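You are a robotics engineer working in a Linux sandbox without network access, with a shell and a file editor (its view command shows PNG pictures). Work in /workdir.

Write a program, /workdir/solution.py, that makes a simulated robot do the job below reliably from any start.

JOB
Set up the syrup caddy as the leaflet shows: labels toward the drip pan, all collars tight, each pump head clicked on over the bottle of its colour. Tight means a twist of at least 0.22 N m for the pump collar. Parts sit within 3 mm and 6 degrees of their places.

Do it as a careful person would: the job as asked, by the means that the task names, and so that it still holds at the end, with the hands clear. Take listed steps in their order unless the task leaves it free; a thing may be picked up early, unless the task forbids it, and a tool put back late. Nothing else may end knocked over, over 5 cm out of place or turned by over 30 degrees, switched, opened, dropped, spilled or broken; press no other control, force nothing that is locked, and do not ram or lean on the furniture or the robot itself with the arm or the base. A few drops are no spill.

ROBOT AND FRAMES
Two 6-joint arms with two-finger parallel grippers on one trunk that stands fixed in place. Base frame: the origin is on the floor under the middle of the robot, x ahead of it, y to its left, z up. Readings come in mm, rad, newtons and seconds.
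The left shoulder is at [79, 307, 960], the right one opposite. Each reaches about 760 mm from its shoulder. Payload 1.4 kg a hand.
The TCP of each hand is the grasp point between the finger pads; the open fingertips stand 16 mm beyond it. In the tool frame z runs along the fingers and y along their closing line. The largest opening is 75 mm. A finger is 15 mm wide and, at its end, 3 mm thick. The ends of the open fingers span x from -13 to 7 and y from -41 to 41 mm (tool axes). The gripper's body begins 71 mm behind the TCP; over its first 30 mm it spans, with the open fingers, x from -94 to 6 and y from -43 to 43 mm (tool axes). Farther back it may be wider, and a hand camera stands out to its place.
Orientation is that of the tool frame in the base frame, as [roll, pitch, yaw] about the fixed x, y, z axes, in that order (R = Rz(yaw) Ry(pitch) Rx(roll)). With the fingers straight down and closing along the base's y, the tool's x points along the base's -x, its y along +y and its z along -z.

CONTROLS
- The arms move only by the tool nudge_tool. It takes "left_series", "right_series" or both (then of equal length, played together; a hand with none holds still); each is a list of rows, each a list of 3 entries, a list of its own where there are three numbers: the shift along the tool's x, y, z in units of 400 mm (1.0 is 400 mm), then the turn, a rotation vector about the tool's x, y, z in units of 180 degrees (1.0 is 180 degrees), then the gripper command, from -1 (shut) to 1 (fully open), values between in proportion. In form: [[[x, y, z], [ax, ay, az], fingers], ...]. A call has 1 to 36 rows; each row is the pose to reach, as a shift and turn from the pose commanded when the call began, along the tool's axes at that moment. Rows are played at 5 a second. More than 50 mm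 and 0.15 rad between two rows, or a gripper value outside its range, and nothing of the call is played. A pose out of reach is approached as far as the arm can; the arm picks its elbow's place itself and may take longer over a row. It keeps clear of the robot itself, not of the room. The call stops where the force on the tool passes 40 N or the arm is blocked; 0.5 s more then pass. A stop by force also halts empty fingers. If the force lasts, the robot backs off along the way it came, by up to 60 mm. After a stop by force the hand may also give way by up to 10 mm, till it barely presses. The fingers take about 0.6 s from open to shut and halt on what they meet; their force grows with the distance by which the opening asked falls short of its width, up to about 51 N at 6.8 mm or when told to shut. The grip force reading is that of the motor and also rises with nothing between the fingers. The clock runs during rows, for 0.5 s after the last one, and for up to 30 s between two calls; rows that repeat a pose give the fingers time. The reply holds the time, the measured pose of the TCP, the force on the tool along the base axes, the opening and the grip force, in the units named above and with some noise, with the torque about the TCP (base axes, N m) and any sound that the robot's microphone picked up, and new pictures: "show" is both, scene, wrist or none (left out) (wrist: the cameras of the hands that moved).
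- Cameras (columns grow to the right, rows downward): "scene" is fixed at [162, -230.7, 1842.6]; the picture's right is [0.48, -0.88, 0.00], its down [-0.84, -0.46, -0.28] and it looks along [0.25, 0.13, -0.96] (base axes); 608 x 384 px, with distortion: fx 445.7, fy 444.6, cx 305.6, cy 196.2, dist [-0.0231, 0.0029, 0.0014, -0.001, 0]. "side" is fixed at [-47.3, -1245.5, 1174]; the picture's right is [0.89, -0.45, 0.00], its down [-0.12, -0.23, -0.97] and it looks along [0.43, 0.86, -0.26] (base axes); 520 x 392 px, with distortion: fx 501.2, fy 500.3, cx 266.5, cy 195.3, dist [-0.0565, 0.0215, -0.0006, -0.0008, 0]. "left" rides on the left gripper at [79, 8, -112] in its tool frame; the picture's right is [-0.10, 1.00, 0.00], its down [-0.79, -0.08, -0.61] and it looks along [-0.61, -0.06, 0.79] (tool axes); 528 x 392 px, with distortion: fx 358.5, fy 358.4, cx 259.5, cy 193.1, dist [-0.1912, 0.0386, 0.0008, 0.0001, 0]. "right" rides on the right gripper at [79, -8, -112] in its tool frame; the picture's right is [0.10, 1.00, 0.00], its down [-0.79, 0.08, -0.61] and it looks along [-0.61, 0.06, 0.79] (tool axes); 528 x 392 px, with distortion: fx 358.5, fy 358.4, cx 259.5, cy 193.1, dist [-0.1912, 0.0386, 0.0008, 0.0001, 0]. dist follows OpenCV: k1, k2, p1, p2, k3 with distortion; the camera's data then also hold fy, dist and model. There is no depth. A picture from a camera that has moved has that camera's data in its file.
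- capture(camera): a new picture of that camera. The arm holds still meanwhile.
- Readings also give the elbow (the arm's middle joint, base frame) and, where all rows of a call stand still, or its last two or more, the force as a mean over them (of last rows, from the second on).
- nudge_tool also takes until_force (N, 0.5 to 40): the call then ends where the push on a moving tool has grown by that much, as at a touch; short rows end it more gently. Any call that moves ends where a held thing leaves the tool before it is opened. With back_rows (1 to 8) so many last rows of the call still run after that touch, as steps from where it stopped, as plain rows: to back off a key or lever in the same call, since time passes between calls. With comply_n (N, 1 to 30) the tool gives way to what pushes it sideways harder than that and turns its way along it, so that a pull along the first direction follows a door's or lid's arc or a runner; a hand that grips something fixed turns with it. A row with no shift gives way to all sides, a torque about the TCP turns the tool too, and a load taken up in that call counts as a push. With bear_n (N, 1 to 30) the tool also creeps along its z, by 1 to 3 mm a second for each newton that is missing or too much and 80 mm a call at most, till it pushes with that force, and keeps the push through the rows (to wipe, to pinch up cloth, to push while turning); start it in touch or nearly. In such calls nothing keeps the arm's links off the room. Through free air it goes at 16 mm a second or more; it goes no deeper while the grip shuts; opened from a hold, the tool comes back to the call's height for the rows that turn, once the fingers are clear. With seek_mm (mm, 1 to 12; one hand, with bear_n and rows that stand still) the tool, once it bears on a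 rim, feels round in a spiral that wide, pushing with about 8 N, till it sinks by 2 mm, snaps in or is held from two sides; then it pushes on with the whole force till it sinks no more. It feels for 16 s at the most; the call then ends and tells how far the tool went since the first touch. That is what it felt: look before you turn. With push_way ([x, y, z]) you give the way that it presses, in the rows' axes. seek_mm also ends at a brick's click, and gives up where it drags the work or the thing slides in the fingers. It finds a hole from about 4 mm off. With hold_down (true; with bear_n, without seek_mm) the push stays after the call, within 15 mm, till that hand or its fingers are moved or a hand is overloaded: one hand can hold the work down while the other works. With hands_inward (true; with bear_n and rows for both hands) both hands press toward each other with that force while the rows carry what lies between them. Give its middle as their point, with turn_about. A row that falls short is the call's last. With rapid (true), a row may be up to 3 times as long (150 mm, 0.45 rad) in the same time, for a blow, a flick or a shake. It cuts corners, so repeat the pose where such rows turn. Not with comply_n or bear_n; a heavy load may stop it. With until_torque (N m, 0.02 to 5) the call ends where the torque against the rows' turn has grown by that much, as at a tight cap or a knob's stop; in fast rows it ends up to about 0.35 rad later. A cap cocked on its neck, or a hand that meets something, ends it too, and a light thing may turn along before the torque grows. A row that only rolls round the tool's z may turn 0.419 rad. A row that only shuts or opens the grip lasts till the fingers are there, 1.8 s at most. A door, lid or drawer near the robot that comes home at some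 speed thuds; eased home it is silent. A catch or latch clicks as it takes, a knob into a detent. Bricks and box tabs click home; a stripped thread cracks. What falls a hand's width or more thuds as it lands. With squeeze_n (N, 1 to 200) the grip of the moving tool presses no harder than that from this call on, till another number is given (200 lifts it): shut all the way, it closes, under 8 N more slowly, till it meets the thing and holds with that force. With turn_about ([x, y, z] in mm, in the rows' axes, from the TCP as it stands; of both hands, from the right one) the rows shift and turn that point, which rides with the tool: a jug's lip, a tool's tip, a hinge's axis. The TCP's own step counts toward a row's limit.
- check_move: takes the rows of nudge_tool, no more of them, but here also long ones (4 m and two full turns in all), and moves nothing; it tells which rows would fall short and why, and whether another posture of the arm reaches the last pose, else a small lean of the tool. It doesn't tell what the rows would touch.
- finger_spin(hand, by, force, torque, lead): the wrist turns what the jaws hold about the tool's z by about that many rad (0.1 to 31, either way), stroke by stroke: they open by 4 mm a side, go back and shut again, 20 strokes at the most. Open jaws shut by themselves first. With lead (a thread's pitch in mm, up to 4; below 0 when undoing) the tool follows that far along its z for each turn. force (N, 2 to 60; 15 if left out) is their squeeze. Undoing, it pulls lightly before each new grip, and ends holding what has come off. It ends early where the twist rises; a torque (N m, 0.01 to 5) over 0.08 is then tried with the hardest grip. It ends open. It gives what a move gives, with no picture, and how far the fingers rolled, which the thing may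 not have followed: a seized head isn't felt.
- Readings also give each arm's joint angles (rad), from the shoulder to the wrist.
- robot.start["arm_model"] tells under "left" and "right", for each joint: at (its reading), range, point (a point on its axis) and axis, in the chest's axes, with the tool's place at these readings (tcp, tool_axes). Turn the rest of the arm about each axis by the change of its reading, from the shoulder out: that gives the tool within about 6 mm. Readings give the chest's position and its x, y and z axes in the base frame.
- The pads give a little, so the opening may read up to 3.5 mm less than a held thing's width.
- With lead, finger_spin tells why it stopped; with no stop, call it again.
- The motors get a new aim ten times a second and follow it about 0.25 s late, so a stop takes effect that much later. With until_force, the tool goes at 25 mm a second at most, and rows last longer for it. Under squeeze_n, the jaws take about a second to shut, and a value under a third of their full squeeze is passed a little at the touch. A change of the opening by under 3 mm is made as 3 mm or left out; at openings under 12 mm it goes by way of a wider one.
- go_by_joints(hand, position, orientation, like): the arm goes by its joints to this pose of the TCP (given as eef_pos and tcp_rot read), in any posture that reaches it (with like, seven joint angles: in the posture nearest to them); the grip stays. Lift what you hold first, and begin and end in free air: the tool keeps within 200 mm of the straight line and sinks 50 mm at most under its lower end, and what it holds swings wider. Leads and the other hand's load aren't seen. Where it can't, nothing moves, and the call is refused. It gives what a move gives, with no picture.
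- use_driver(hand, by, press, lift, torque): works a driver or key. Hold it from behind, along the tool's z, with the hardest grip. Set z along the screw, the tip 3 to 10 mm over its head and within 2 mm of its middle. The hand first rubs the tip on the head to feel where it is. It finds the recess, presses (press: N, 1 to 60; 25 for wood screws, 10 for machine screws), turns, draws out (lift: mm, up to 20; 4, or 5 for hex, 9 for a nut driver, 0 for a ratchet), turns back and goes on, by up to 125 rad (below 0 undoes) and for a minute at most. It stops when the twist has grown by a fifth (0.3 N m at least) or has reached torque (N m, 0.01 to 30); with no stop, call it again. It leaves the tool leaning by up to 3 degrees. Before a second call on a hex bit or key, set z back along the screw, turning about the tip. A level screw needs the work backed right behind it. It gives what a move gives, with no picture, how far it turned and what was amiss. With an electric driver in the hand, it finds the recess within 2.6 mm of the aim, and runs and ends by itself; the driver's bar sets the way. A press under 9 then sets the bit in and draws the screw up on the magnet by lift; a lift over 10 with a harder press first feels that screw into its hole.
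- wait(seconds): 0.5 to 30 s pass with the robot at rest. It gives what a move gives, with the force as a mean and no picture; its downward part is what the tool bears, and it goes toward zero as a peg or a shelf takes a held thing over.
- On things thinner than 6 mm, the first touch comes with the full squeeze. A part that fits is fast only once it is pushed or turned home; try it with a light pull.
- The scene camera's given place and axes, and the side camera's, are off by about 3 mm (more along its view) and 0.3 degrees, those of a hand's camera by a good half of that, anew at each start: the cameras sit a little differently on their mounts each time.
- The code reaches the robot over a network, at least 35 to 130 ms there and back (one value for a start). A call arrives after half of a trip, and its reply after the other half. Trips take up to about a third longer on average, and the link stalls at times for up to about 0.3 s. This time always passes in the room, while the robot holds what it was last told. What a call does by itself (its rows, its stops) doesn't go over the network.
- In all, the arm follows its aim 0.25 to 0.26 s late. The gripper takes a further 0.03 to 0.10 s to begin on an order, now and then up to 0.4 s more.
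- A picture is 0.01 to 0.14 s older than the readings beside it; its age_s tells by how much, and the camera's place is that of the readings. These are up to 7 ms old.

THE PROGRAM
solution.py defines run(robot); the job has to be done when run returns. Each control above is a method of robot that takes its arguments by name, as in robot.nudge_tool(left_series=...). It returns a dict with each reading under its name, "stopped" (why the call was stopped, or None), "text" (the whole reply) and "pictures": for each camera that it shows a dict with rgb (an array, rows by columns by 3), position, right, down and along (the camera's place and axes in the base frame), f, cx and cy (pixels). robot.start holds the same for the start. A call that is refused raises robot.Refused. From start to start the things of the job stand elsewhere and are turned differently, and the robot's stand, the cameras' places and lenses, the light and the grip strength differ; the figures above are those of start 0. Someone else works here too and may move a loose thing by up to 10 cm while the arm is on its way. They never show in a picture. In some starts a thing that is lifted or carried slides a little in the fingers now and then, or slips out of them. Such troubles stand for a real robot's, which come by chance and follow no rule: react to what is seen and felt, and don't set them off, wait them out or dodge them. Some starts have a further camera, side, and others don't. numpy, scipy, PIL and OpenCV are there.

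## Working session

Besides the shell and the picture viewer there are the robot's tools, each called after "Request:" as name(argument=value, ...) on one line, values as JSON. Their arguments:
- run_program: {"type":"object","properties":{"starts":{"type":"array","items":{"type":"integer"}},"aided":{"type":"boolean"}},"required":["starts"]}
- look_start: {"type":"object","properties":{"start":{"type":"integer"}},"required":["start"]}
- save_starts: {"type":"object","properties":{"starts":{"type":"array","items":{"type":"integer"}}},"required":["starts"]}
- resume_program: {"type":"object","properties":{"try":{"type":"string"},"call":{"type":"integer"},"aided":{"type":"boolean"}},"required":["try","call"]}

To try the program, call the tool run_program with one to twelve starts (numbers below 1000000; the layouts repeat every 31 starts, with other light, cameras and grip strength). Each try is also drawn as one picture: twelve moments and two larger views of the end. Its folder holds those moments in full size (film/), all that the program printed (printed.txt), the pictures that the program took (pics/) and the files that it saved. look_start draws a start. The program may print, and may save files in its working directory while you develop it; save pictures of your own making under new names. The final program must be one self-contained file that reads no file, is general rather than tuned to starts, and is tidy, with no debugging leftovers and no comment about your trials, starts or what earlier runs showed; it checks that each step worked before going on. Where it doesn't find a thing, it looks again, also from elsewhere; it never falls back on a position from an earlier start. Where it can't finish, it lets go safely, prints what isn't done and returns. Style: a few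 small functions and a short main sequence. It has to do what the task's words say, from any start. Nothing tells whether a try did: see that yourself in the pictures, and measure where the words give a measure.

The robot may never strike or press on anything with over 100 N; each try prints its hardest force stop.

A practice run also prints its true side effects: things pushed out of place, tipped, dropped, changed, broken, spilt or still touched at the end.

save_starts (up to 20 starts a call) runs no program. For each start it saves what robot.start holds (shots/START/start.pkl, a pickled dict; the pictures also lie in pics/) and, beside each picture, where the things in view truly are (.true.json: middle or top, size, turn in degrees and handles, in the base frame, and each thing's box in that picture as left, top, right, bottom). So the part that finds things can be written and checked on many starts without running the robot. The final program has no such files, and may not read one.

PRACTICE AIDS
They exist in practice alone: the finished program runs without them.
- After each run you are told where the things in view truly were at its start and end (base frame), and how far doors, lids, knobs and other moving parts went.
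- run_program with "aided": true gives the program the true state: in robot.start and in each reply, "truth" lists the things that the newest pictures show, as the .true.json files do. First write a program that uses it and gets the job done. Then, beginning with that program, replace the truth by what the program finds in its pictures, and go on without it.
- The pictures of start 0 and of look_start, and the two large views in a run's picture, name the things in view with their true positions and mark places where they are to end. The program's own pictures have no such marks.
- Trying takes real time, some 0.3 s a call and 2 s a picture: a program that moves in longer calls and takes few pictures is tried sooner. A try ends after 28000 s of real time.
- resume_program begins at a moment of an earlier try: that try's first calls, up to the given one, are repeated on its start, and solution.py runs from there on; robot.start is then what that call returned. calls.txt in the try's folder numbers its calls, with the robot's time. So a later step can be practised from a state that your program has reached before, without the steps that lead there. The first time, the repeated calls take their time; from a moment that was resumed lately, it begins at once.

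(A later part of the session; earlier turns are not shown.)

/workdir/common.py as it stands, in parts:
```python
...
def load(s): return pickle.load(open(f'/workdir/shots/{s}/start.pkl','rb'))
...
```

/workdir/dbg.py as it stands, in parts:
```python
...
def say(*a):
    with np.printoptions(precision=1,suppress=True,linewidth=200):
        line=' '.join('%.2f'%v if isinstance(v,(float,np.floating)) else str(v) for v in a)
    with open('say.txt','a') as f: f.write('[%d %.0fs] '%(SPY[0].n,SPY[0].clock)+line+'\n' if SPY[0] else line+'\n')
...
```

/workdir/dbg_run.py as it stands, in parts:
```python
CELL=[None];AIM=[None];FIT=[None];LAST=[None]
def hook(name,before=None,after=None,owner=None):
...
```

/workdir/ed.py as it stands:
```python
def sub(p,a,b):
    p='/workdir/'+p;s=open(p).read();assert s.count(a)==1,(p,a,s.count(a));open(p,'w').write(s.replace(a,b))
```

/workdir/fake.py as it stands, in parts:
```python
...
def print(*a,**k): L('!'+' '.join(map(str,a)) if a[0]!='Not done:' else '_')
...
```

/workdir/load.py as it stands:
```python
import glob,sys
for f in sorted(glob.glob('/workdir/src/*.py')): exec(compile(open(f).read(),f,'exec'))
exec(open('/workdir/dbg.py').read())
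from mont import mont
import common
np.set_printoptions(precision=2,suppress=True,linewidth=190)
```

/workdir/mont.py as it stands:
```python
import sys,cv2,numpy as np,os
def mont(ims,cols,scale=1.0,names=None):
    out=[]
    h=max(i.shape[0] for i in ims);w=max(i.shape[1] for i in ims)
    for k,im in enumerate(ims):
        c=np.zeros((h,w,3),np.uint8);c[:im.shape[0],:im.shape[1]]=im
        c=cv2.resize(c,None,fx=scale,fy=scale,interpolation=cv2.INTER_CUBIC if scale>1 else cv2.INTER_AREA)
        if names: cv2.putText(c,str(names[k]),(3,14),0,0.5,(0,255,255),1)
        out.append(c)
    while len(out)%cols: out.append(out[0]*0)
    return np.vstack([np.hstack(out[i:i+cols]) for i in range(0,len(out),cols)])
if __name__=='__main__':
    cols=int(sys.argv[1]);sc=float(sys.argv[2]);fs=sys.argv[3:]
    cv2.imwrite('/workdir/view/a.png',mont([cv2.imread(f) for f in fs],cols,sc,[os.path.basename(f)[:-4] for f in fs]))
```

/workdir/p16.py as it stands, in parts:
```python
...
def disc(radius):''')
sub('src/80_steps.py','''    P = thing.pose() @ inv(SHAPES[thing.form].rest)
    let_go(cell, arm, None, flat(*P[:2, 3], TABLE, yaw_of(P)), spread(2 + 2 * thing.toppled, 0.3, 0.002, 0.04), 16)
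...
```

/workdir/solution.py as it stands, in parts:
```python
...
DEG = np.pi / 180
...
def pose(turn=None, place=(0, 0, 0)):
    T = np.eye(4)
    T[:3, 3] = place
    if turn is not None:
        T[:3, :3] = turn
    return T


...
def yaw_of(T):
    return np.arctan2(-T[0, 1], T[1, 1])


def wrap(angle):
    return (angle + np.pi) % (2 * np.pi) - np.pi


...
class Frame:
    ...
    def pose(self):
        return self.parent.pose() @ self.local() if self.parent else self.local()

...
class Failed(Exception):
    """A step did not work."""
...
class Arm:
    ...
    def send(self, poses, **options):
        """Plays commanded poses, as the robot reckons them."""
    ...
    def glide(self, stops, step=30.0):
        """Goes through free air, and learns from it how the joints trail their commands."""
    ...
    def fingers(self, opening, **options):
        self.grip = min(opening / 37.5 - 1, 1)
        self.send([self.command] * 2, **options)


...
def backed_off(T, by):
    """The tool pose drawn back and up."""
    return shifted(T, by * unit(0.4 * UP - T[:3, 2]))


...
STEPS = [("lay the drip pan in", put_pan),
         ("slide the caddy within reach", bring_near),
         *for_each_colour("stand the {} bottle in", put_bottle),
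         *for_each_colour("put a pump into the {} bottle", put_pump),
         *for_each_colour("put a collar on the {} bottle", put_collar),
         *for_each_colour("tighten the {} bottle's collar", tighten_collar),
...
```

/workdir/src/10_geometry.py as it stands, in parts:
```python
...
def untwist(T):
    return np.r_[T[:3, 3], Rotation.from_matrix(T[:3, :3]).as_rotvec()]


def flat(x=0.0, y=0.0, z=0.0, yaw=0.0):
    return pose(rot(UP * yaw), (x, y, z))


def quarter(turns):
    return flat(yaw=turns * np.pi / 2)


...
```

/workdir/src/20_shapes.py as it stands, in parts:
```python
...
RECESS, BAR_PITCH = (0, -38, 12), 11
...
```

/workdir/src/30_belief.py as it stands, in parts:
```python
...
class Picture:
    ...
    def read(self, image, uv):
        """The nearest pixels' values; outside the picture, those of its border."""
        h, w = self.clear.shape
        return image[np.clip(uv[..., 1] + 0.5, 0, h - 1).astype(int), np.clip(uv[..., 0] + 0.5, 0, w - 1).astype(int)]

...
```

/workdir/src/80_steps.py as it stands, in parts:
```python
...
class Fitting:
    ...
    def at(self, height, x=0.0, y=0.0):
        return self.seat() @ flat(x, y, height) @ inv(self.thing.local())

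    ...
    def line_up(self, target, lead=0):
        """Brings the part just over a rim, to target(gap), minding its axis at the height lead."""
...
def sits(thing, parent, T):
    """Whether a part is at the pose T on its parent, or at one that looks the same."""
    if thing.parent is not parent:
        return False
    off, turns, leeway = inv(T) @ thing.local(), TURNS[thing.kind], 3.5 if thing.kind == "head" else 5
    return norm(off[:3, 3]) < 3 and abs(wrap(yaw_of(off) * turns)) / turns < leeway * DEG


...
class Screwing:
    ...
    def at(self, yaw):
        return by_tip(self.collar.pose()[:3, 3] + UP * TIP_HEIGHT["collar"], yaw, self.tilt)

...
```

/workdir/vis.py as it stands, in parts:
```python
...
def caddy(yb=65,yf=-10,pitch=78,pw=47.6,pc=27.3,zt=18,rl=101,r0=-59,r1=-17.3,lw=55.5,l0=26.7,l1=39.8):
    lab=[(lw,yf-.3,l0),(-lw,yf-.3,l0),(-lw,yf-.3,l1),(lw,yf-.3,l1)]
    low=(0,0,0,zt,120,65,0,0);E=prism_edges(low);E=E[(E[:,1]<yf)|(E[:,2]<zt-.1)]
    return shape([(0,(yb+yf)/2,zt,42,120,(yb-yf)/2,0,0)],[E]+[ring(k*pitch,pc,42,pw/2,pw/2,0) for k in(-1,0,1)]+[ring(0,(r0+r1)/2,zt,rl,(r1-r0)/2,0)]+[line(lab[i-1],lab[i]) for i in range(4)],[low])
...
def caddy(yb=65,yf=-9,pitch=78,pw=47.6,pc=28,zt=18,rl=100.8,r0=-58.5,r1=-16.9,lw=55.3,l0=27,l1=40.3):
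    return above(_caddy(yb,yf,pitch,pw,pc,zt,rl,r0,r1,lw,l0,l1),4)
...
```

View /workdir/runs/052_start58/film.png

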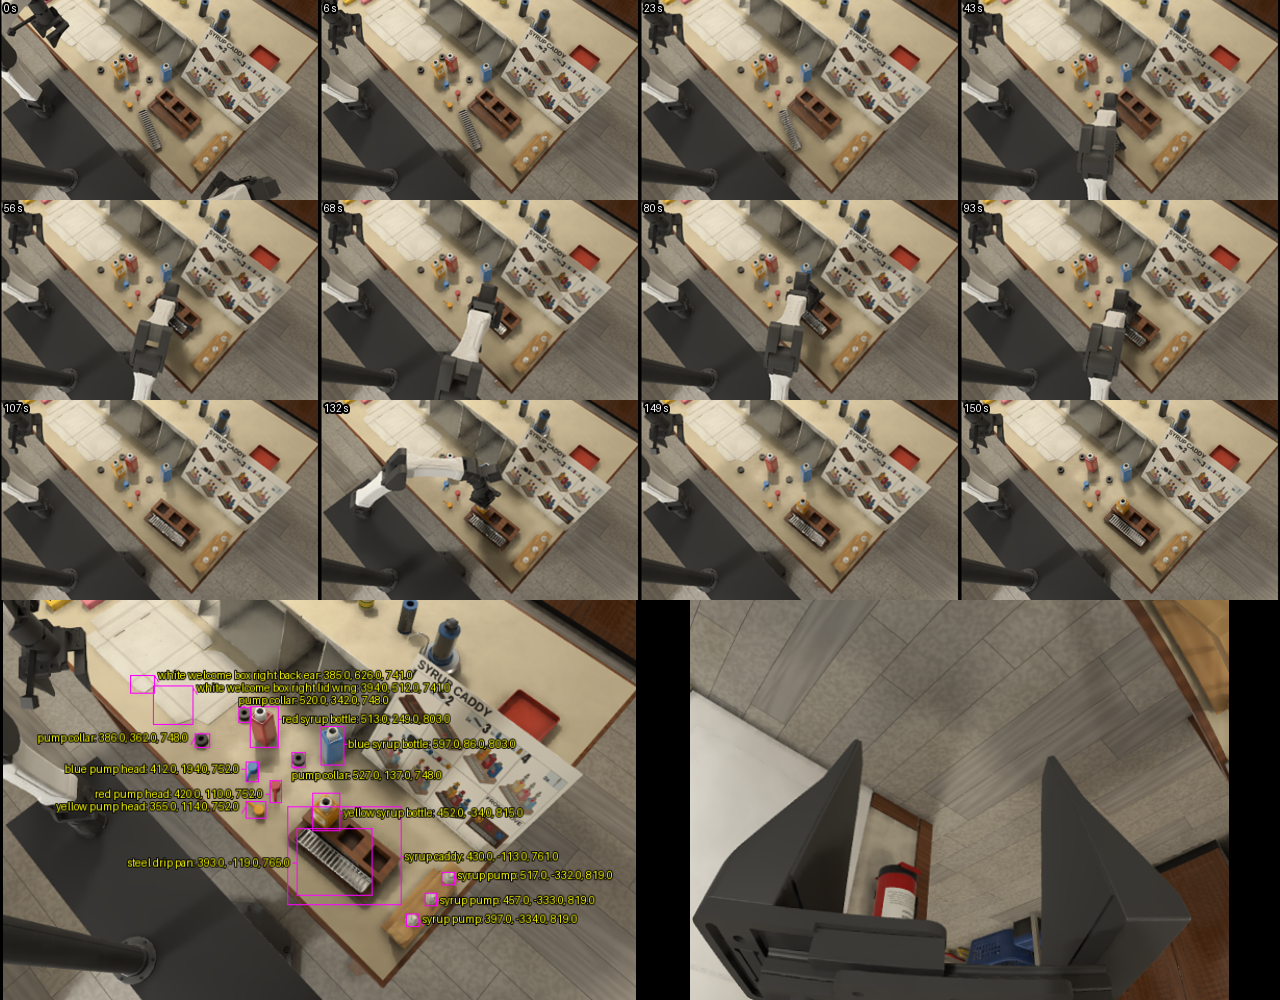

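```bash
cd /workdir && cat t32.py | head -30; cat > t115.py <<'EOF'
exec(open('/workdir/t32.py').read().split("class C")[0])
import sys
for f in sys.argv[1:]:
    d=pickle.load(open(f,'rb'))
    for w in ('pre','post'):
        S=d[w];c=[x for x in S['things'] if x[0]=='caddy'][0][2];p=[x for x in S['things'] if x[0]=='pan']
        if not p: continue
        T=inv(c@flat(*RECESS))@p[0][2];T=T@quarter(2*(T[0,0]<0))
        print(f,w,(untwist(T)*[1,1,1,57.3,57.3,57.3]).round(1),p[0][4])
EOF
python3 t115.py runs/052_start58/o/00{38,40,42,45,57,60}.pkl runs/052_start61/o/00{3,4}*.pkl; python3 mont.py 2 0.6 runs/052_start58/o/0040.jpg runs/052_start58/o/0042.jpg
```

```text
"""find() scores on saved pictures: true hit (colour/agreement) and the best false alternative"""
exec(open('/workdir/load.py').read())
def picture_of(d,which='post'):
    B=Belief();S=d[which];cam=Frame(B,S['cam'],np.ones(6));cam.table=d['post']['table'];pic=Picture(d['data'],cam)
    if S['side']:
        cam.local=lambda:S['mount'];cam.pose=lambda:S['cam'];pic=Picture(d['data'],cam,S['opening'])
    return B,pic
def scores(pic,t,others,low,high):
    got=[];f=fit;m=match
    r=find(pic,t,others,(low+high)/2,(high-low)/2);return r
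class C: room=Cell.room
def best(pic,t,ts):
    r=[(s,T) for s,T in find(pic,t,around(pic,None,ts),C.low,C.high) if C().room(carry(T,t.shape.footprint),[(u.shape,u.pose()) for u in ts])>-5];return r[0] if r else (0,None)
if __name__=='__main__':
  for s in eval(sys.argv[1]):
    fs=sorted(glob.glob('runs/018_start%d/o/*.pkl'%s))[:5]
    tr=[x for x in pickle.load(open(fs[0],'rb'))['truth'] if kind_of(x)[0] and kind_of(x)[0]!='pump'];TB={}
    if not any(kind_of(x)[0]=='rack' for x in tr):
        ps=np.array([x['centre'] for x in pickle.load(open(fs[0],'rb'))['truth'] if kind_of(x)[0]=='pump']);v=ps[ps[:,0].argmax()]-ps[ps[:,0].argmin()];tr.append(dict(name='rack',centre=ps.mean(0),foot_top_z=[740],yaw=np.degrees(np.arctan2(v[1],v[0]))))
    for f in fs:
        d=pickle.load(open(f,'rb'));B,pic=picture_of(d);S=d['post'];out=[]
        off=np.median([T[:3,3]-min((tpose(x) for x in tr if kind_of(x)==(k,c)),key=lambda P:norm(P[:3,3]-T[:3,3]))[:3,3] for k,c,T,*_ in S['things'] if k not in('pump','rack')],0)*[1,1,0]
        ts=[]
        for x in tr:
            t=Thing(B,*kind_of(x));c=[T for k,col,T,*_ in S['things'] if (k,col)==kind_of(x) and norm(T[:2,3]-tpose(x)[:2,3])<25]
            t.put(c[0] if c else shifted(tpose(x),off),np.ones(6));ts.append(t)
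        pic.camera.table=TB.get(S['side'],np.array([0.07,-0.17,5.05]));balance(pic,ts if S['side'] else []);TB[S['side']]=pic.camera.table;t0=time.process_time()
        if not S['side']: e=front_edge(pic);C.low=np.array([e,[t for t in ts if t.kind=='rack'][0].pose()[1,3]-30]);C.high=np.array([e+380,600])
        for t in ts:
            T=inv(pic.camera.pose())@t.pose();oth=around(pic,t,ts);share=pic.trace(t.shape,T,oth)[3]
runs/052_start58/o/0038.pkl pre [ 0.  0. -0.  0.  0. -0.] None
runs/052_start58/o/0038.pkl post [ 0.8  0.9  1.5  0.2 -1.6 -0.1] 0.8423296266183489
runs/052_start58/o/0040.pkl pre [ 0.8  0.9  1.5  0.2 -1.6 -0.1] 0.8423296266183489
runs/052_start58/o/0040.pkl post [ 1.   0.7  2.   0.3 -1.7 -0.1] 0.8413705491076825
runs/052_start58/o/0042.pkl pre [ 1.   0.7  2.   0.3 -1.7 -0.1] 0.8413705491076825
runs/052_start58/o/0042.pkl post [ 1.2  0.5  2.4  0.4 -1.8 -0.3] 0.8396916402552652
runs/052_start58/o/0045.pkl pre [ 1.2  0.5  2.4  0.4 -1.8 -0.3] 0.8396916402552652
runs/052_start58/o/0045.pkl post [ 1.2  0.5  2.3  0.4 -1.8 -0.2] None
runs/052_start58/o/0057.pkl pre [ 1.3  0.3  2.5  0.2 -1.8 -0.2] 0.8105211121931669
runs/052_start58/o/0057.pkl post [ 1.5  0.2  2.6  0.3 -1.8 -0.1] 0.8092954049833097
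runs/052_start58/o/0060.pkl pre [ 1.5  0.2  2.6  0.3 -1.8 -0.1] 0.8092954049833097
runs/052_start58/o/0060.pkl post [ 1.7  0.7  2.2  0.2 -1.8 -0.1] 0.815743898981834
runs/052_start61/o/0038.pkl pre [ 0.  0.  0. -0.  0. -0.] None
runs/052_start61/o/0038.pkl post [-0.8 -0.2 -0.3  0.8 -0.6 -0.6] 0.8660625873756821
runs/052_start61/o/0040.pkl pre [-0.8 -0.2 -0.3  0.8 -0.6 -0.6] 0.8660625873756821
runs/052_start61/o/0040.pkl post [-0.8 -0.  -0.5  1.3 -0.7 -0.7] 0.8618905949432923
runs/052_start61/o/0042.pkl pre [-0.8 -0.  -0.5  1.3 -0.7 -0.7] 0.8618905949432923
runs/052_start61/o/0042.pkl post [-0.7  0.3 -0.7  1.5 -0.7 -0.8] 0.8682755736997403
runs/052_start61/o/0045.pkl pre [-0.7  0.3 -0.7  1.5 -0.7 -0.8] 0.8682755736997403
runs/052_start61/o/0045.pkl post [-0.5  0.4 -1.1  1.3 -0.5 -0.5] 0.911036911525584
runs/052_start61/o/0047.pkl pre [-0.5  0.4 -1.1  1.3 -0.5 -0.5] 0.911036911525584
runs/052_start61/o/0047.pkl post [-0.5  0.4 -1.1  1.1 -0.4 -0.4] 0.838564399560838
```

View /workdir/view/a.png

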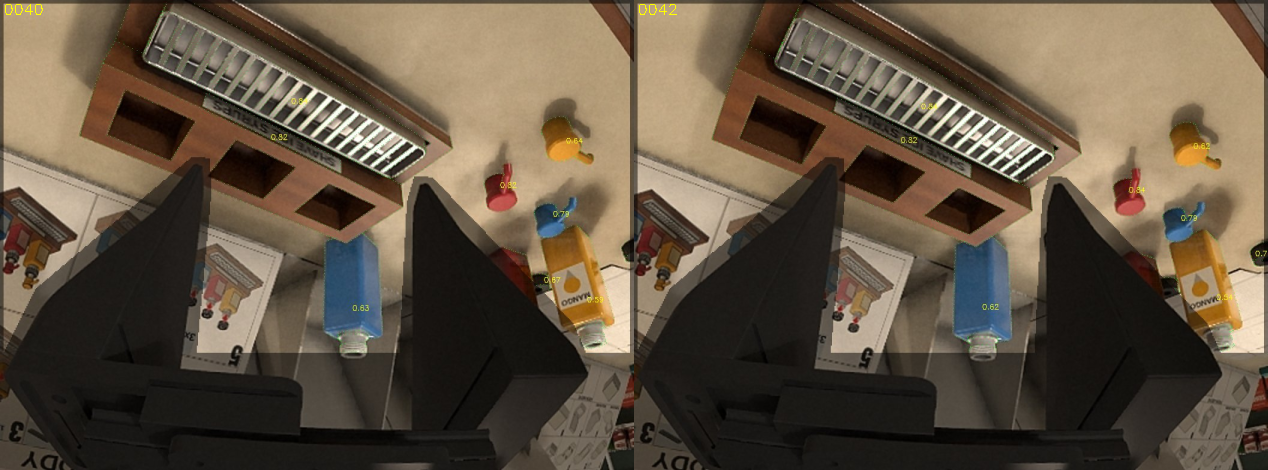

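```bash
cd /workdir && ls runs/052_start58 && cat > t116.py <<'EOF'
exec(open('/workdir/t32.py').read().split("class C")[0])
import re
for run in sorted(glob.glob('runs/0[3-5]*_start*')):
    if int(run[5:8])<36 or not os.path.isdir(run+'/o'): continue
    cells=sorted(int(f[-9:-5]) for f in glob.glob(run+'/o/*.cell'))
    out=[]
    for n in cells[2:4]:
        f=run+'/o/%04d.pkl'%n
        if not os.path.exists(f): continue
        S=pickle.load(open(f,'rb'))['post'];c=[x for x in S['things'] if x[0]=='caddy'];p=[x for x in S['things'] if x[0]=='pan']
        if not p or not c or p[0][4] is None: continue
        T=inv(c[0][2]@flat(*RECESS))@p[0][2];T=T@quarter(2*(T[0,0]<0));u=untwist(T)
        if norm(u[:3])<4: out.append('%d %s high %.1f'%(n,(u*[1,1,1,57.3,57.3,57.3]).round(1),u[2]+100*abs(u[4])))
    if out: print(run[5:],*out[:1])
EOF
python3 t116.py | sort -k1,1 | awk '{print $NF, $0}' | sort -n | cut -d' ' -f2- 
```

```text
calls.txt
film
film.png
o
pics
printed.txt
say.txt
solution.py
036_start41 42 [-0.3  0.1 -1.1  1.  -0.1 -0. ] high -1.0
047_start43 69 [ 0.7  0.8 -1.2  0.6  0.2 -0.3] high -0.8
041_start60 138 [ 0.1 -0.9 -0.8  0.3 -0.1 -0.2] high -0.7
046_start253 214 [ 0.5  0.8 -1.   0.6  0.2 -0.5] high -0.7
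047_start53 42 [ 0.9  0.1 -1.   0.3  0.1 -0.3] high -0.7
042_start50 88 [ 0.6  1.2 -0.9  0.4  0.2 -0.2] high -0.6
043_start49 89 [ 0.6  0.1 -0.8  0.3  0.2 -0.3] high -0.6
047_start50 41 [ 0.4 -0.2 -0.8  0.4  0.1 -0.4] high -0.6
046_start244 204 [ 0.5 -0.4 -0.9  1.3  0.2 -0.3] high -0.5
050_start53 82 [-0.5 -0.2 -0.5  0.2 -0.  -0.4] high -0.5
043_start51 120 [-0.8 -0.3 -0.3  0.7 -0.  -0.2] high -0.3
036_start42 60 [-0.2 -0.2 -0.5  0.4  0.2 -0.2] high -0.2
044_start46 113 [-1.2 -0.1 -0.4  0.9  0.1 -0.2] high -0.2
046_start55 231 [-0.1  0.5 -0.2  0.8  0.  -0.1] high -0.2
047_start56 75 [-0.9  0.  -0.4  0.7  0.1 -0.4] high -0.2
051_start51 57 [ 0.4  1.6 -0.3  0.8  0.1 -0.1] high -0.2
038_start238 132 [ 0.7 -0.4 -0.2  0.2 -0.1 -0.2] high -0.1
038_start243 42 [ 0.1  0.  -0.2  0.   0.1 -0.1] high -0.1
042_start47 115 [-1.1  0.4 -0.4 -1.6  0.2  0.2] high -0.1
043_start45 102 [-0.2 -0.5 -0.3  1.1 -0.1 -0.4] high -0.1
044_start51 125 [ 1.2 -1.4 -0.6  0.9 -0.3  1. ] high -0.1
036_start40 38 [-0.8 -0.5 -0.1  0.3 -0.  -0.4] high -0.0
043_start48 106 [ 0.2 -0.5 -0.   1.   0.  -0.6] high -0.0
041_start52 106 [-0.8 -0.5 -0.2 -0.1 -0.1 -0.2] high 0.0
043_start43 94 [-0.1 -0.2 -0.5  0.6  0.3  0.3] high 0.0
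046_start44 233 [-1.3 -0.2 -0.6 -0.3 -0.4 -0.2] high 0.0
047_start47 41 [-0.8  1.  -0.3 -1.6  0.2  0.3] high 0.0
046_start45 258 [-0.1 -0.2 -0.3  1.2 -0.2 -0.6] high 0.1
047_start44 60 [-0.9 -0.1 -0.6 -0.3 -0.4 -0.4] high 0.1
042_start46 184 [-1.2  1.  -0.4 -1.7  0.3 -0. ] high 0.2
043_start54 101 [ 1.1 -0.4  0.1  0.6 -0.  -0.2] high 0.2
038_start240 41 [-0.1  0.2  0.3  0.6 -0.1 -0.4] high 0.3
038_start244 39 [ 0.2 -0.8 -0.2  1.3  0.3 -0.3] high 0.3
042_start45 110 [-1.2 -0.6  0.   1.1 -0.2 -0.5] high 0.3
042_start54 149 [ 0.1 -0.4  0.2  0.6 -0.  -0.2] high 0.3
043_start44 114 [ 0.6 -0.4  0.   0.1 -0.2  0.5] high 0.3
036_start44 41 [-1.5  0.3  0.3 -0.5 -0.1 -0.4] high 0.5
047_start45 77 [-1.  -0.   0.2  1.1 -0.2 -0.2] high 0.5
052_start61 42 [-0.7  0.3 -0.7  1.5 -0.7 -0.8] high 0.6
041_start57 128 [-0.6 -2.2  0.2  0.4  0.3  0.4] high 0.7
052_start58 42 [ 1.2  0.5  2.4  0.4 -1.8 -0.3] high 5.5
```

```bash
cd /workdir && cat > p19.py <<'EOF'
from ed import sub
sub('src/80_steps.py','''    return norm(off[:3, 3]) < 3 and abs(wrap(yaw_of(off) * turns)) / turns < leeway * DEG
''','''    end_up = thing.kind == "pan" and off[2, 3] + 100 * abs(off[2, 0]) > 2.5
    return norm(off[:3, 3]) < 3 and abs(wrap(yaw_of(off) * turns)) / turns < leeway * DEG and not end_up
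''')
EOF
python3 p19.py && cat > e_end.py <<'EOF'

S=int(os.getcwd().split('start')[-1]) if 'start' in os.getcwd() else 0
ARMED=[True]
def relc(T): return (untwist(inv(CELL[0].caddy.pose()@flat(*RECESS))@T@quarter(2*((inv(CELL[0].caddy.pose())@T)[0,0]<0)))*[1,1,1,57.3,57.3,57.3]).round(1)
def fall(f):
    if f.thing.kind=='pan' and ARMED[0]:
        ARMED[0]=False;arm=f.arm;x=(3.2,-3.2,2.4,-2.4)[S%4]
        f.line_up(lambda gap:f.at(6+gap,x,0))
        say('FALL',relc(f.thing.pose()))
        arm.grip=min((arm.opening+8)/37.5-1,1);arm.send([arm.command]*5)
        arm.glide([backed_off(arm.pose(),55)],14);arm.fingers(0)
        raise Failed('injected')
hook('dip',fall,None,Fitting)
hook('shove',lambda c,p,g:say('SHOVE',relc(p.pose())),lambda r,c,p,g:say('  shoved to',relc(p.pose()),p.parent and p.parent.name))
hook('view_pan',None,lambda r,c:say('  viewed',relc(c.pan.pose()),c.pan.agreement,c.pan.parent and c.pan.parent.name))
del STEPS[1:]
EOF
cat src/*.py dbg.py dbg_run.py e_end.py > solution.py && python3 -m py_compile solution.py
```

```text
(no output)
```

Request:
run_program(starts=[58,61,47,44,50,53])

```text
start 58: the program ran to its end; ended at 119 s after 63 calls; force stops 0; side effects: none; picture: runs/053_start58/film.png
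truly, at the start (base frame, mm): syrup caddy middle [481.0, -83.0, 761.0], turned -90.0 degrees; yellow syrup bottle middle [439.0, 270.0, 803.0], turned -4.0 degrees; syrup pump middle [397.0, -334.0, 819.0], turned -89.0 degrees; red syrup bottle middle [513.0, 249.0, 803.0], turned 100.0 degrees; syrup pump middle [457.0, -333.0, 819.0], turned -89.0 degrees; blue syrup bottle middle [597.0, 86.0, 803.0], turned 69.0 degrees; syrup pump middle [517.0, -332.0, 819.0], turned -89.0 degrees; steel drip pan middle [344.0, -56.0, 749.0], turned 68.0 degrees; pump collar middle [386.0, 362.0, 748.0], turned 20.0 degrees; yellow pump head middle [355.0, 114.0, 752.0], turned -170.0 degrees; pump collar middle [520.0, 342.0, 748.0], turned -91.0 degrees; red pump head middle [420.0, 110.0, 752.0], turned -44.0 degrees; pump collar middle [527.0, 137.0, 748.0], turned 114.0 degrees; blue pump head middle [412.0, 194.0, 752.0], turned -65.0 degrees; pump rack middle [457.0, -333.0, 796.0], turned 1.0 degrees; white welcome box right lid wing middle [394.0, 512.0, 741.0], turned to 0.0 degrees (shut 90.0, open 0.0)
truly, at the end (base frame, mm): syrup caddy middle [481.0, -83.0, 761.0], turned -90.0 degrees; yellow syrup bottle middle [439.0, 270.0, 803.0], turned -4.0 degrees; syrup pump middle [397.0, -334.0, 819.0], turned -89.0 degrees; red syrup bottle middle [513.0, 249.0, 803.0], turned 100.0 degrees; syrup pump middle [457.0, -333.0, 819.0], turned -89.0 degrees; blue syrup bottle middle [597.0, 86.0, 803.0], turned 69.0 degrees; syrup pump middle [517.0, -332.0, 819.0], turned -89.0 degrees; steel drip pan middle [443.0, -84.0, 761.0], turned 90.0 degrees; pump collar middle [386.0, 362.0, 748.0], turned 20.0 degrees; yellow pump head middle [355.0, 114.0, 752.0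], turned -170.0 degrees; pump collar middle [520.0, 342.0, 748.0], turned -91.0 degrees; red pump head middle [420.0, 110.0, 752.0], turned -44.0 degrees; pump collar middle [527.0, 137.0, 748.0], turned 114.0 degrees; blue pump head middle [412.0, 194.0, 752.0], turned -65.0 degrees; white welcome box right lid wing middle [394.0, 512.0, 741.0], turned to 0.0 degrees (shut 90.0, open 0.0); white welcome box right back ear middle [385.0, 626.0, 741.0], turned to 0.0 degrees (shut 90.0, open 0.0)
truly, parts that move: white welcome box right lid wing turns from 90 (shut) to 0 (open) degrees: 0 at the start, 0 to 0 on the way, 0 at the end; white welcome box right back ear turns from 90 (shut) to 0 (open) degrees: 0 at the start, 0 to 0 on the way, 0 at the end; white welcome box lid flap turns from 90 (shut) to 0 (open) degrees: 0 at the start, 0 to 0 on the way, 0 at the end
Trouble in the step 'lay the drip pan in': injected

start 61: the program ran to its end; ended at 119 s after 67 calls; force stops 0; side effects: none; picture: runs/053_start61/film.png
truly, at the start (base frame, mm): syrup caddy middle [474.0, -371.0, 761.0], turned -78.0 degrees; yellow syrup bottle middle [520.0, -140.0, 803.0], turned 49.0 degrees; syrup pump middle [420.0, -550.0, 819.0], turned -90.0 degrees; red syrup bottle middle [561.0, 113.0, 803.0], turned 162.0 degrees; syrup pump middle [480.0, -550.0, 819.0], turned -90.0 degrees; blue syrup bottle middle [284.0, -240.0, 803.0], turned 30.0 degrees; syrup pump middle [540.0, -550.0, 819.0], turned -90.0 degrees; steel drip pan middle [318.0, -411.0, 749.0], turned -92.0 degrees; pump collar middle [271.0, -97.0, 748.0], turned -155.0 degrees; yellow pump head middle [408.0, -30.0, 752.0], turned 35.0 degrees; pump collar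 middle [252.0, 123.0, 748.0], turned 77.0 degrees; red pump head middle [531.0, -3.0, 752.0], turned -134.0 degrees; pump collar middle [390.0, 65.0, 748.0], turned 12.0 degrees; blue pump head middle [281.0, -8.0, 752.0], turned 60.0 degrees; white welcome box right back ear middle [335.0, 376.0, 741.0], turned to 0.0 degrees (shut 90.0, open 0.0); white welcome box right side middle [335.0, 492.0, 741.0], turned to 0.0 degrees (shut 90.0, open 0.0)
truly, at the end (base frame, mm): syrup caddy middle [474.0, -371.0, 761.0], turned -78.0 degrees; yellow syrup bottle middle [520.0, -140.0, 803.0], turned 49.0 degrees; syrup pump middle [420.0, -550.0, 819.0], turned -90.0 degrees; red syrup bottle middle [561.0, 113.0, 803.0], turned 162.0 degrees; syrup pump middle [480.0, -550.0, 819.0], turned -90.0 degrees; blue syrup bottle middle [284.0, -240.0, 803.0], turned 30.0 degrees; syrup pump middle [540.0, -550.0, 819.0], turned -90.0 degrees; steel drip pan middle [437.0, -381.0, 761.0], turned -78.0 degrees; pump collar middle [271.0, -97.0, 748.0], turned -155.0 degrees; yellow pump head middle [408.0, -30.0, 752.0], turned 35.0 degrees; pump collar middle [252.0, 123.0, 748.0], turned 77.0 degrees; red pump head middle [531.0, -3.0, 752.0], turned -134.0 degrees; pump collar middle [390.0, 65.0, 748.0], turned 12.0 degrees; blue pump head middle [281.0, -8.0, 752.0], turned 60.0 degrees; white welcome box right side middle [335.0, 492.0, 741.0], turned to 0.0 degrees (shut 90.0, open 0.0); white welcome box right front ear middle [335.0, 609.0, 741.0], turned to -0.0 degrees (shut 90.0, open 0.0)
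truly, parts that move: white welcome box right back ear turns from 90 (shut) to 0 (open) degrees: 0 at the start, 0 to 0 on the way, 0 at the end; white welcome box right side turns from 90 (shut) to 0 (open) degrees: 0 at the start, 0 to 0 on the way, 0 at the end; white welcome box right front ear turns from 90 (shut) to 0 (open) degrees: -0 at the start, -0 to -0 on the way, -0 at the end; white welcome box right lid wing turns from 90 (shut) to 0 (open) degrees: 0 at the start, 0 to 0 on the way, 0 at the end; white welcome box lid flap turns from 90 (shut) to 0 (open) degrees: 0 at the start, 0 to 0 on the way, 0 at the end
Trouble in the step 'lay the drip pan in': injected

start 47: the program ran to its end; ended at 120 s after 61 calls; force stops 0; side effects: none; picture: runs/053_start47/film.png
truly, at the start (base frame, mm): syrup caddy middle [547.0, -265.0, 761.0], turned -83.0 degrees; yellow syrup bottle middle [569.0, -43.0, 803.0], turned -104.0 degrees; syrup pump middle [468.0, -467.0, 819.0], turned -91.0 degrees; red syrup bottle middle [495.0, 157.0, 803.0], turned 89.0 degrees; syrup pump middle [528.0, -468.0, 819.0], turned -91.0 degrees; blue syrup bottle middle [492.0, -50.0, 803.0], turned 38.0 degrees; syrup pump middle [588.0, -470.0, 819.0], turned -91.0 degrees; steel drip pan middle [382.0, -158.0, 749.0], turned -71.0 degrees; pump collar middle [339.0, 221.0, 748.0], turned -31.0 degrees; yellow pump head middle [608.0, 58.0, 752.0], turned -3.0 degrees; pump collar middle [398.0, 7.0, 748.0], turned 110.0 degrees; red pump head middle [344.0, 99.0, 752.0], turned -94.0 degrees; pump collar middle [415.0, 199.0, 748.0], turned 157.0 degrees; blue pump head middle [455.0, 34.0, 752.0], turned -178.0 degrees; white welcome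 box right back ear middle [385.0, 476.0, 741.0], turned to 0.0 degrees (shut 90.0, open 0.0); white welcome box right lid wing middle [394.0, 362.0, 741.0], turned to 0.0 degrees (shut 90.0, open 0.0)
truly, at the end (base frame, mm): syrup caddy middle [547.0, -265.0, 761.0], turned -83.0 degrees; yellow syrup bottle middle [569.0, -43.0, 803.0], turned -104.0 degrees; syrup pump middle [468.0, -467.0, 819.0], turned -91.0 degrees; red syrup bottle middle [495.0, 157.0, 803.0], turned 89.0 degrees; syrup pump middle [528.0, -468.0, 819.0], turned -91.0 degrees; blue syrup bottle middle [492.0, -50.0, 803.0], turned 38.0 degrees; syrup pump middle [588.0, -470.0, 819.0], turned -91.0 degrees; steel drip pan middle [509.0, -271.0, 761.0], turned 97.0 degrees; pump collar middle [339.0, 221.0, 748.0], turned -31.0 degrees; yellow pump head middle [608.0, 58.0, 752.0], turned -3.0 degrees; pump collar middle [398.0, 7.0, 748.0], turned 110.0 degrees; red pump head middle [344.0, 99.0, 752.0], turned -94.0 degrees; pump collar middle [415.0, 199.0, 748.0], turned 157.0 degrees; blue pump head middle [455.0, 34.0, 752.0], turned -178.0 degrees; white welcome box right back ear middle [385.0, 476.0, 741.0], turned to 0.0 degrees (shut 90.0, open 0.0); white welcome box right side middle [385.0, 592.0, 741.0], turned to 0.0 degrees (shut 90.0, open 0.0)
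truly, parts that move: white welcome box right back ear turns from 90 (shut) to 0 (open) degrees: 0 at the start, 0 to 0 on the way, 0 at the end; white welcome box right lid wing turns from 90 (shut) to 0 (open) degrees: 0 at the start, 0 to 0 on the way, 0 at the end; white welcome box right side turns from 90 (shut) to 0 (open) degrees: 0 at the start, 0 to 0 on the way, 0 at the end; white welcome box lid flap turns from 90 (shut) to 0 (open) degrees: 0 at the start, 0 to 0 on the way, 0 at the end
Trouble in the step 'lay the drip pan in': injected

start 44: the program ran to its end; ended at 209 s after 125 calls; force stops 0; side effects: none; picture: runs/053_start44/film.png
truly, at the start (base frame, mm): syrup caddy middle [539.0, -152.0, 761.0], turned 74.0 degrees; yellow syrup bottle middle [350.0, 144.0, 803.0], turned -148.0 degrees; syrup pump middle [464.0, -359.0, 819.0], turned -92.0 degrees; red syrup bottle middle [569.0, 255.0, 803.0], turned -85.0 degrees; syrup pump middle [524.0, -361.0, 819.0], turned -92.0 degrees; blue syrup bottle middle [542.0, 41.0, 803.0], turned 135.0 degrees; syrup pump middle [584.0, -364.0, 819.0], turned -92.0 degrees; steel drip pan middle [345.0, -266.0, 749.0], turned -97.0 degrees; pump collar middle [331.0, 234.0, 748.0], turned 53.0 degrees; yellow pump head middle [321.0, -74.0, 752.0], turned 129.0 degrees; pump collar middle [364.0, 346.0, 748.0], turned -148.0 degrees; red pump head middle [604.0, 159.0, 752.0], turned -121.0 degrees; pump collar middle [478.0, 177.0, 748.0], turned 92.0 degrees; blue pump head middle [488.0, 258.0, 752.0], turned -40.0 degrees; white welcome box right lid wing middle [394.0, 462.0, 741.0], turned to 0.0 degrees (shut 90.0, open 0.0); white welcome box right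 back ear middle [385.0, 576.0, 741.0], turned to 0.0 degrees (shut 90.0, open 0.0)
truly, at the end (base frame, mm): syrup caddy middle [517.0, -148.0, 761.0], turned 75.0 degrees; yellow syrup bottle middle [350.0, 144.0, 803.0], turned -148.0 degrees; syrup pump middle [464.0, -359.0, 819.0], turned -92.0 degrees; red syrup bottle middle [569.0, 255.0, 803.0], turned -85.0 degrees; syrup pump middle [524.0, -361.0, 819.0], turned -92.0 degrees; blue syrup bottle middle [542.0, 41.0, 803.0], turned 135.0 degrees; syrup pump middle [584.0, -364.0, 819.0], turned -92.0 degrees; steel drip pan middle [554.0, -157.0, 761.0], turned -105.0 degrees; pump collar middle [331.0, 234.0, 748.0], turned 53.0 degrees; yellow pump head middle [321.0, -74.0, 752.0], turned 129.0 degrees; pump collar middle [364.0, 346.0, 748.0], turned -148.0 degrees; red pump head middle [604.0, 159.0, 752.0], turned -121.0 degrees; pump collar middle [478.0, 177.0, 748.0], turned 92.0 degrees; blue pump head middle [488.0, 258.0, 752.0], turned -40.0 degrees; white welcome box right lid wing middle [394.0, 462.0, 741.0], turned to 0.0 degrees (shut 90.0, open 0.0); white welcome box right back ear middle [385.0, 576.0, 741.0], turned to 0.0 degrees (shut 90.0, open 0.0)
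truly, parts that move: white welcome box right lid wing turns from 90 (shut) to 0 (open) degrees: 0 at the start, 0 to 0 on the way, 0 at the end; white welcome box right back ear turns from 90 (shut) to 0 (open) degrees: 0 at the start, 0 to 0 on the way, 0 at the end; white welcome box lid flap turns from 90 (shut) to 0 (open) degrees: 0 at the start, 0 to 0 on the way, 0 at the end
Trouble in the step 'lay the drip pan in': injected

start 50: the program ran to its end; ended at 157 s after 88 calls; force stops 0; side effects: none; picture: runs/053_start50/film.png
truly, at the start (base frame, mm): syrup caddy middle [543.0, -116.0, 761.0], turned -95.0 degrees; yellow syrup bottle middle [502.0, 118.0, 803.0], turned -151.0 degrees; syrup pump middle [447.0, -359.0, 819.0], turned -84.0 degrees; red syrup bottle middle [597.0, 80.0, 803.0], turned 174.0 degrees; syrup pump middle [507.0, -354.0, 819.0], turned -84.0 degrees; blue syrup bottle middle [390.0, 131.0, 803.0], turned -36.0 degrees; syrup pump middle [566.0, -348.0, 819.0], turned -84.0 degrees; steel drip pan middle [413.0, -81.0, 749.0], turned -90.0 degrees; pump collar middle [364.0, 230.0, 748.0], turned -162.0 degrees; yellow pump head middle [481.0, 209.0, 752.0], turned 91.0 degrees; pump collar middle [315.0, -2.0, 748.0], turned -47.0 degrees; red pump head middle [339.0, -167.0, 752.0], turned -5.0 degrees; pump collar middle [615.0, 181.0, 748.0], turned 155.0 degrees; blue pump head middle [570.0, 292.0, 752.0], turned -172.0 degrees; white welcome box right lid wing middle [394.0, 462.0, 741.0], turned to 0.0 degrees (shut 90.0, open 0.0); white welcome box right back ear middle [385.0, 576.0, 741.0], turned to 0.0 degrees (shut 90.0, open 0.0)
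truly, at the end (base frame, mm): syrup caddy middle [543.0, -116.0, 761.0], turned -95.0 degrees; yellow syrup bottle middle [502.0, 118.0, 803.0], turned -151.0 degrees; syrup pump middle [447.0, -359.0, 819.0], turned -84.0 degrees; red syrup bottle middle [597.0, 80.0, 803.0], turned 174.0 degrees; syrup pump middle [507.0, -354.0, 819.0], turned -84.0 degrees; blue syrup bottle middle [390.0, 131.0, 803.0], turned -36.0 degrees; syrup pump middle [566.0, -348.0, 819.0], turned -84.0 degrees; steel drip pan middle [505.0, -112.0, 761.0], turned -95.0 degrees; pump collar middle [364.0, 230.0, 748.0], turned -162.0 degrees; yellow pump head middle [481.0, 209.0, 752.0], turned 91.0 degrees; pump collar middle [315.0, -2.0, 748.0], turned -47.0 degrees; red pump head middle [339.0, -167.0, 752.0], turned -5.0 degrees; pump collar middle [615.0, 181.0, 748.0], turned 155.0 degrees; blue pump head middle [570.0, 292.0, 752.0], turned -172.0 degrees; white welcome box right lid wing middle [394.0, 462.0, 741.0], turned to 0.0 degrees (shut 90.0, open 0.0); white welcome box right back ear middle [385.0, 576.0, 741.0], turned to 0.0 degrees (shut 90.0, open 0.0)
truly, parts that move: white welcome box right lid wing turns from 90 (shut) to 0 (open) degrees: 0 at the start, 0 to 0 on the way, 0 at the end; white welcome box right back ear turns from 90 (shut) to 0 (open) degrees: 0 at the start, 0 to 0 on the way, 0 at the end; white welcome box lid flap turns from 90 (shut) to 0 (open) degrees: 0 at the start, 0 to 0 on the way, 0 at the end
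Trouble in the step 'lay the drip pan in': injected

start 53: the program ran to its end; ended at 104 s after 58 calls; force stops 1, the hardest at 40 N; side effects: none; picture: runs/053_start53/film.png
truly, at the start (base frame, mm): syrup caddy middle [561.0, -66.0, 761.0], turned -92.0 degrees; yellow syrup bottle middle [417.0, 189.0, 803.0], turned -9.0 degrees; syrup pump middle [412.0, -277.0, 819.0], turned -86.0 degrees; red syrup bottle middle [551.0, 347.0, 803.0], turned -169.0 degrees; syrup pump middle [472.0, -272.0, 819.0], turned -86.0 degrees; blue syrup bottle middle [546.0, 161.0, 803.0], turned -118.0 degrees; syrup pump middle [532.0, -268.0, 819.0], turned -86.0 degrees; steel drip pan middle [447.0, 8.0, 749.0], turned -86.0 degrees; pump collar middle [423.0, 435.0, 748.0], turned 75.0 degrees; yellow pump head middle [371.0, -78.0, 752.0], turned -124.0 degrees; pump collar middle [463.0, 366.0, 748.0], turned 26.0 degrees; red pump head middle [515.0, 266.0, 752.0], turned -113.0 degrees; pump collar middle [362.0, 127.0, 748.0], turned 81.0 degrees; blue pump head middle [385.0, 266.0, 752.0], turned 175.0 degrees; pump rack middle [472.0, -272.0, 796.0], turned 4.0 degrees; white welcome box right lid wing middle [445.0, 562.0, 741.0], turned to 0.0 degrees (shut 90.0, open 0.0)
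truly, at the end (base frame, mm): syrup caddy middle [561.0, -66.0, 761.0], turned -92.0 degrees; yellow syrup bottle middle [417.0, 189.0, 803.0], turned -9.0 degrees; syrup pump middle [412.0, -277.0, 819.0], turned -86.0 degrees; red syrup bottle middle [551.0, 347.0, 803.0], turned -169.0 degrees; syrup pump middle [472.0, -272.0, 819.0], turned -86.0 degrees; blue syrup bottle middle [546.0, 161.0, 803.0], turned -118.0 degrees; syrup pump middle [532.0, -268.0, 819.0], turned -86.0 degrees; steel drip pan middle [525.0, -63.0, 761.0], turned -92.0 degrees; pump collar middle [423.0, 435.0, 748.0], turned 75.0 degrees; yellow pump head middle [371.0, -78.0, 752.0], turned -124.0 degrees; pump collar middle [463.0, 366.0, 748.0], turned 26.0 degrees; red pump head middle [515.0, 266.0, 752.0], turned -113.0 degrees; pump collar middle [362.0, 127.0, 748.0], turned 81.0 degrees; blue pump head middle [385.0, 266.0, 752.0], turned 175.0 degrees; white welcome box right lid wing middle [445.0, 562.0, 741.0], turned to 0.0 degrees (shut 90.0, open 0.0); white welcome box right back ear middle [435.0, 676.0, 741.0], turned to 0.0 degrees (shut 90.0, open 0.0)
truly, parts that move: white welcome box right lid wing turns from 90 (shut) to 0 (open) degrees: 0 at the start, 0 to 0 on the way, 0 at the end; white welcome box right back ear turns from 90 (shut) to 0 (open) degrees: 0 at the start, 0 to 0 on the way, 0 at the end; white welcome box lid flap turns from 90 (shut) to 0 (open) degrees: 0 at the start, 0 to 0 on the way, 0 at the end
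Trouble in the step 'lay the drip pan in': injected
Trouble in the step 'lay the drip pan in': stopped in row 4 (right hand): the force on the tool passed its limit at 40 N (the readings are from after the stop); the commanded pose is now the measured one
```

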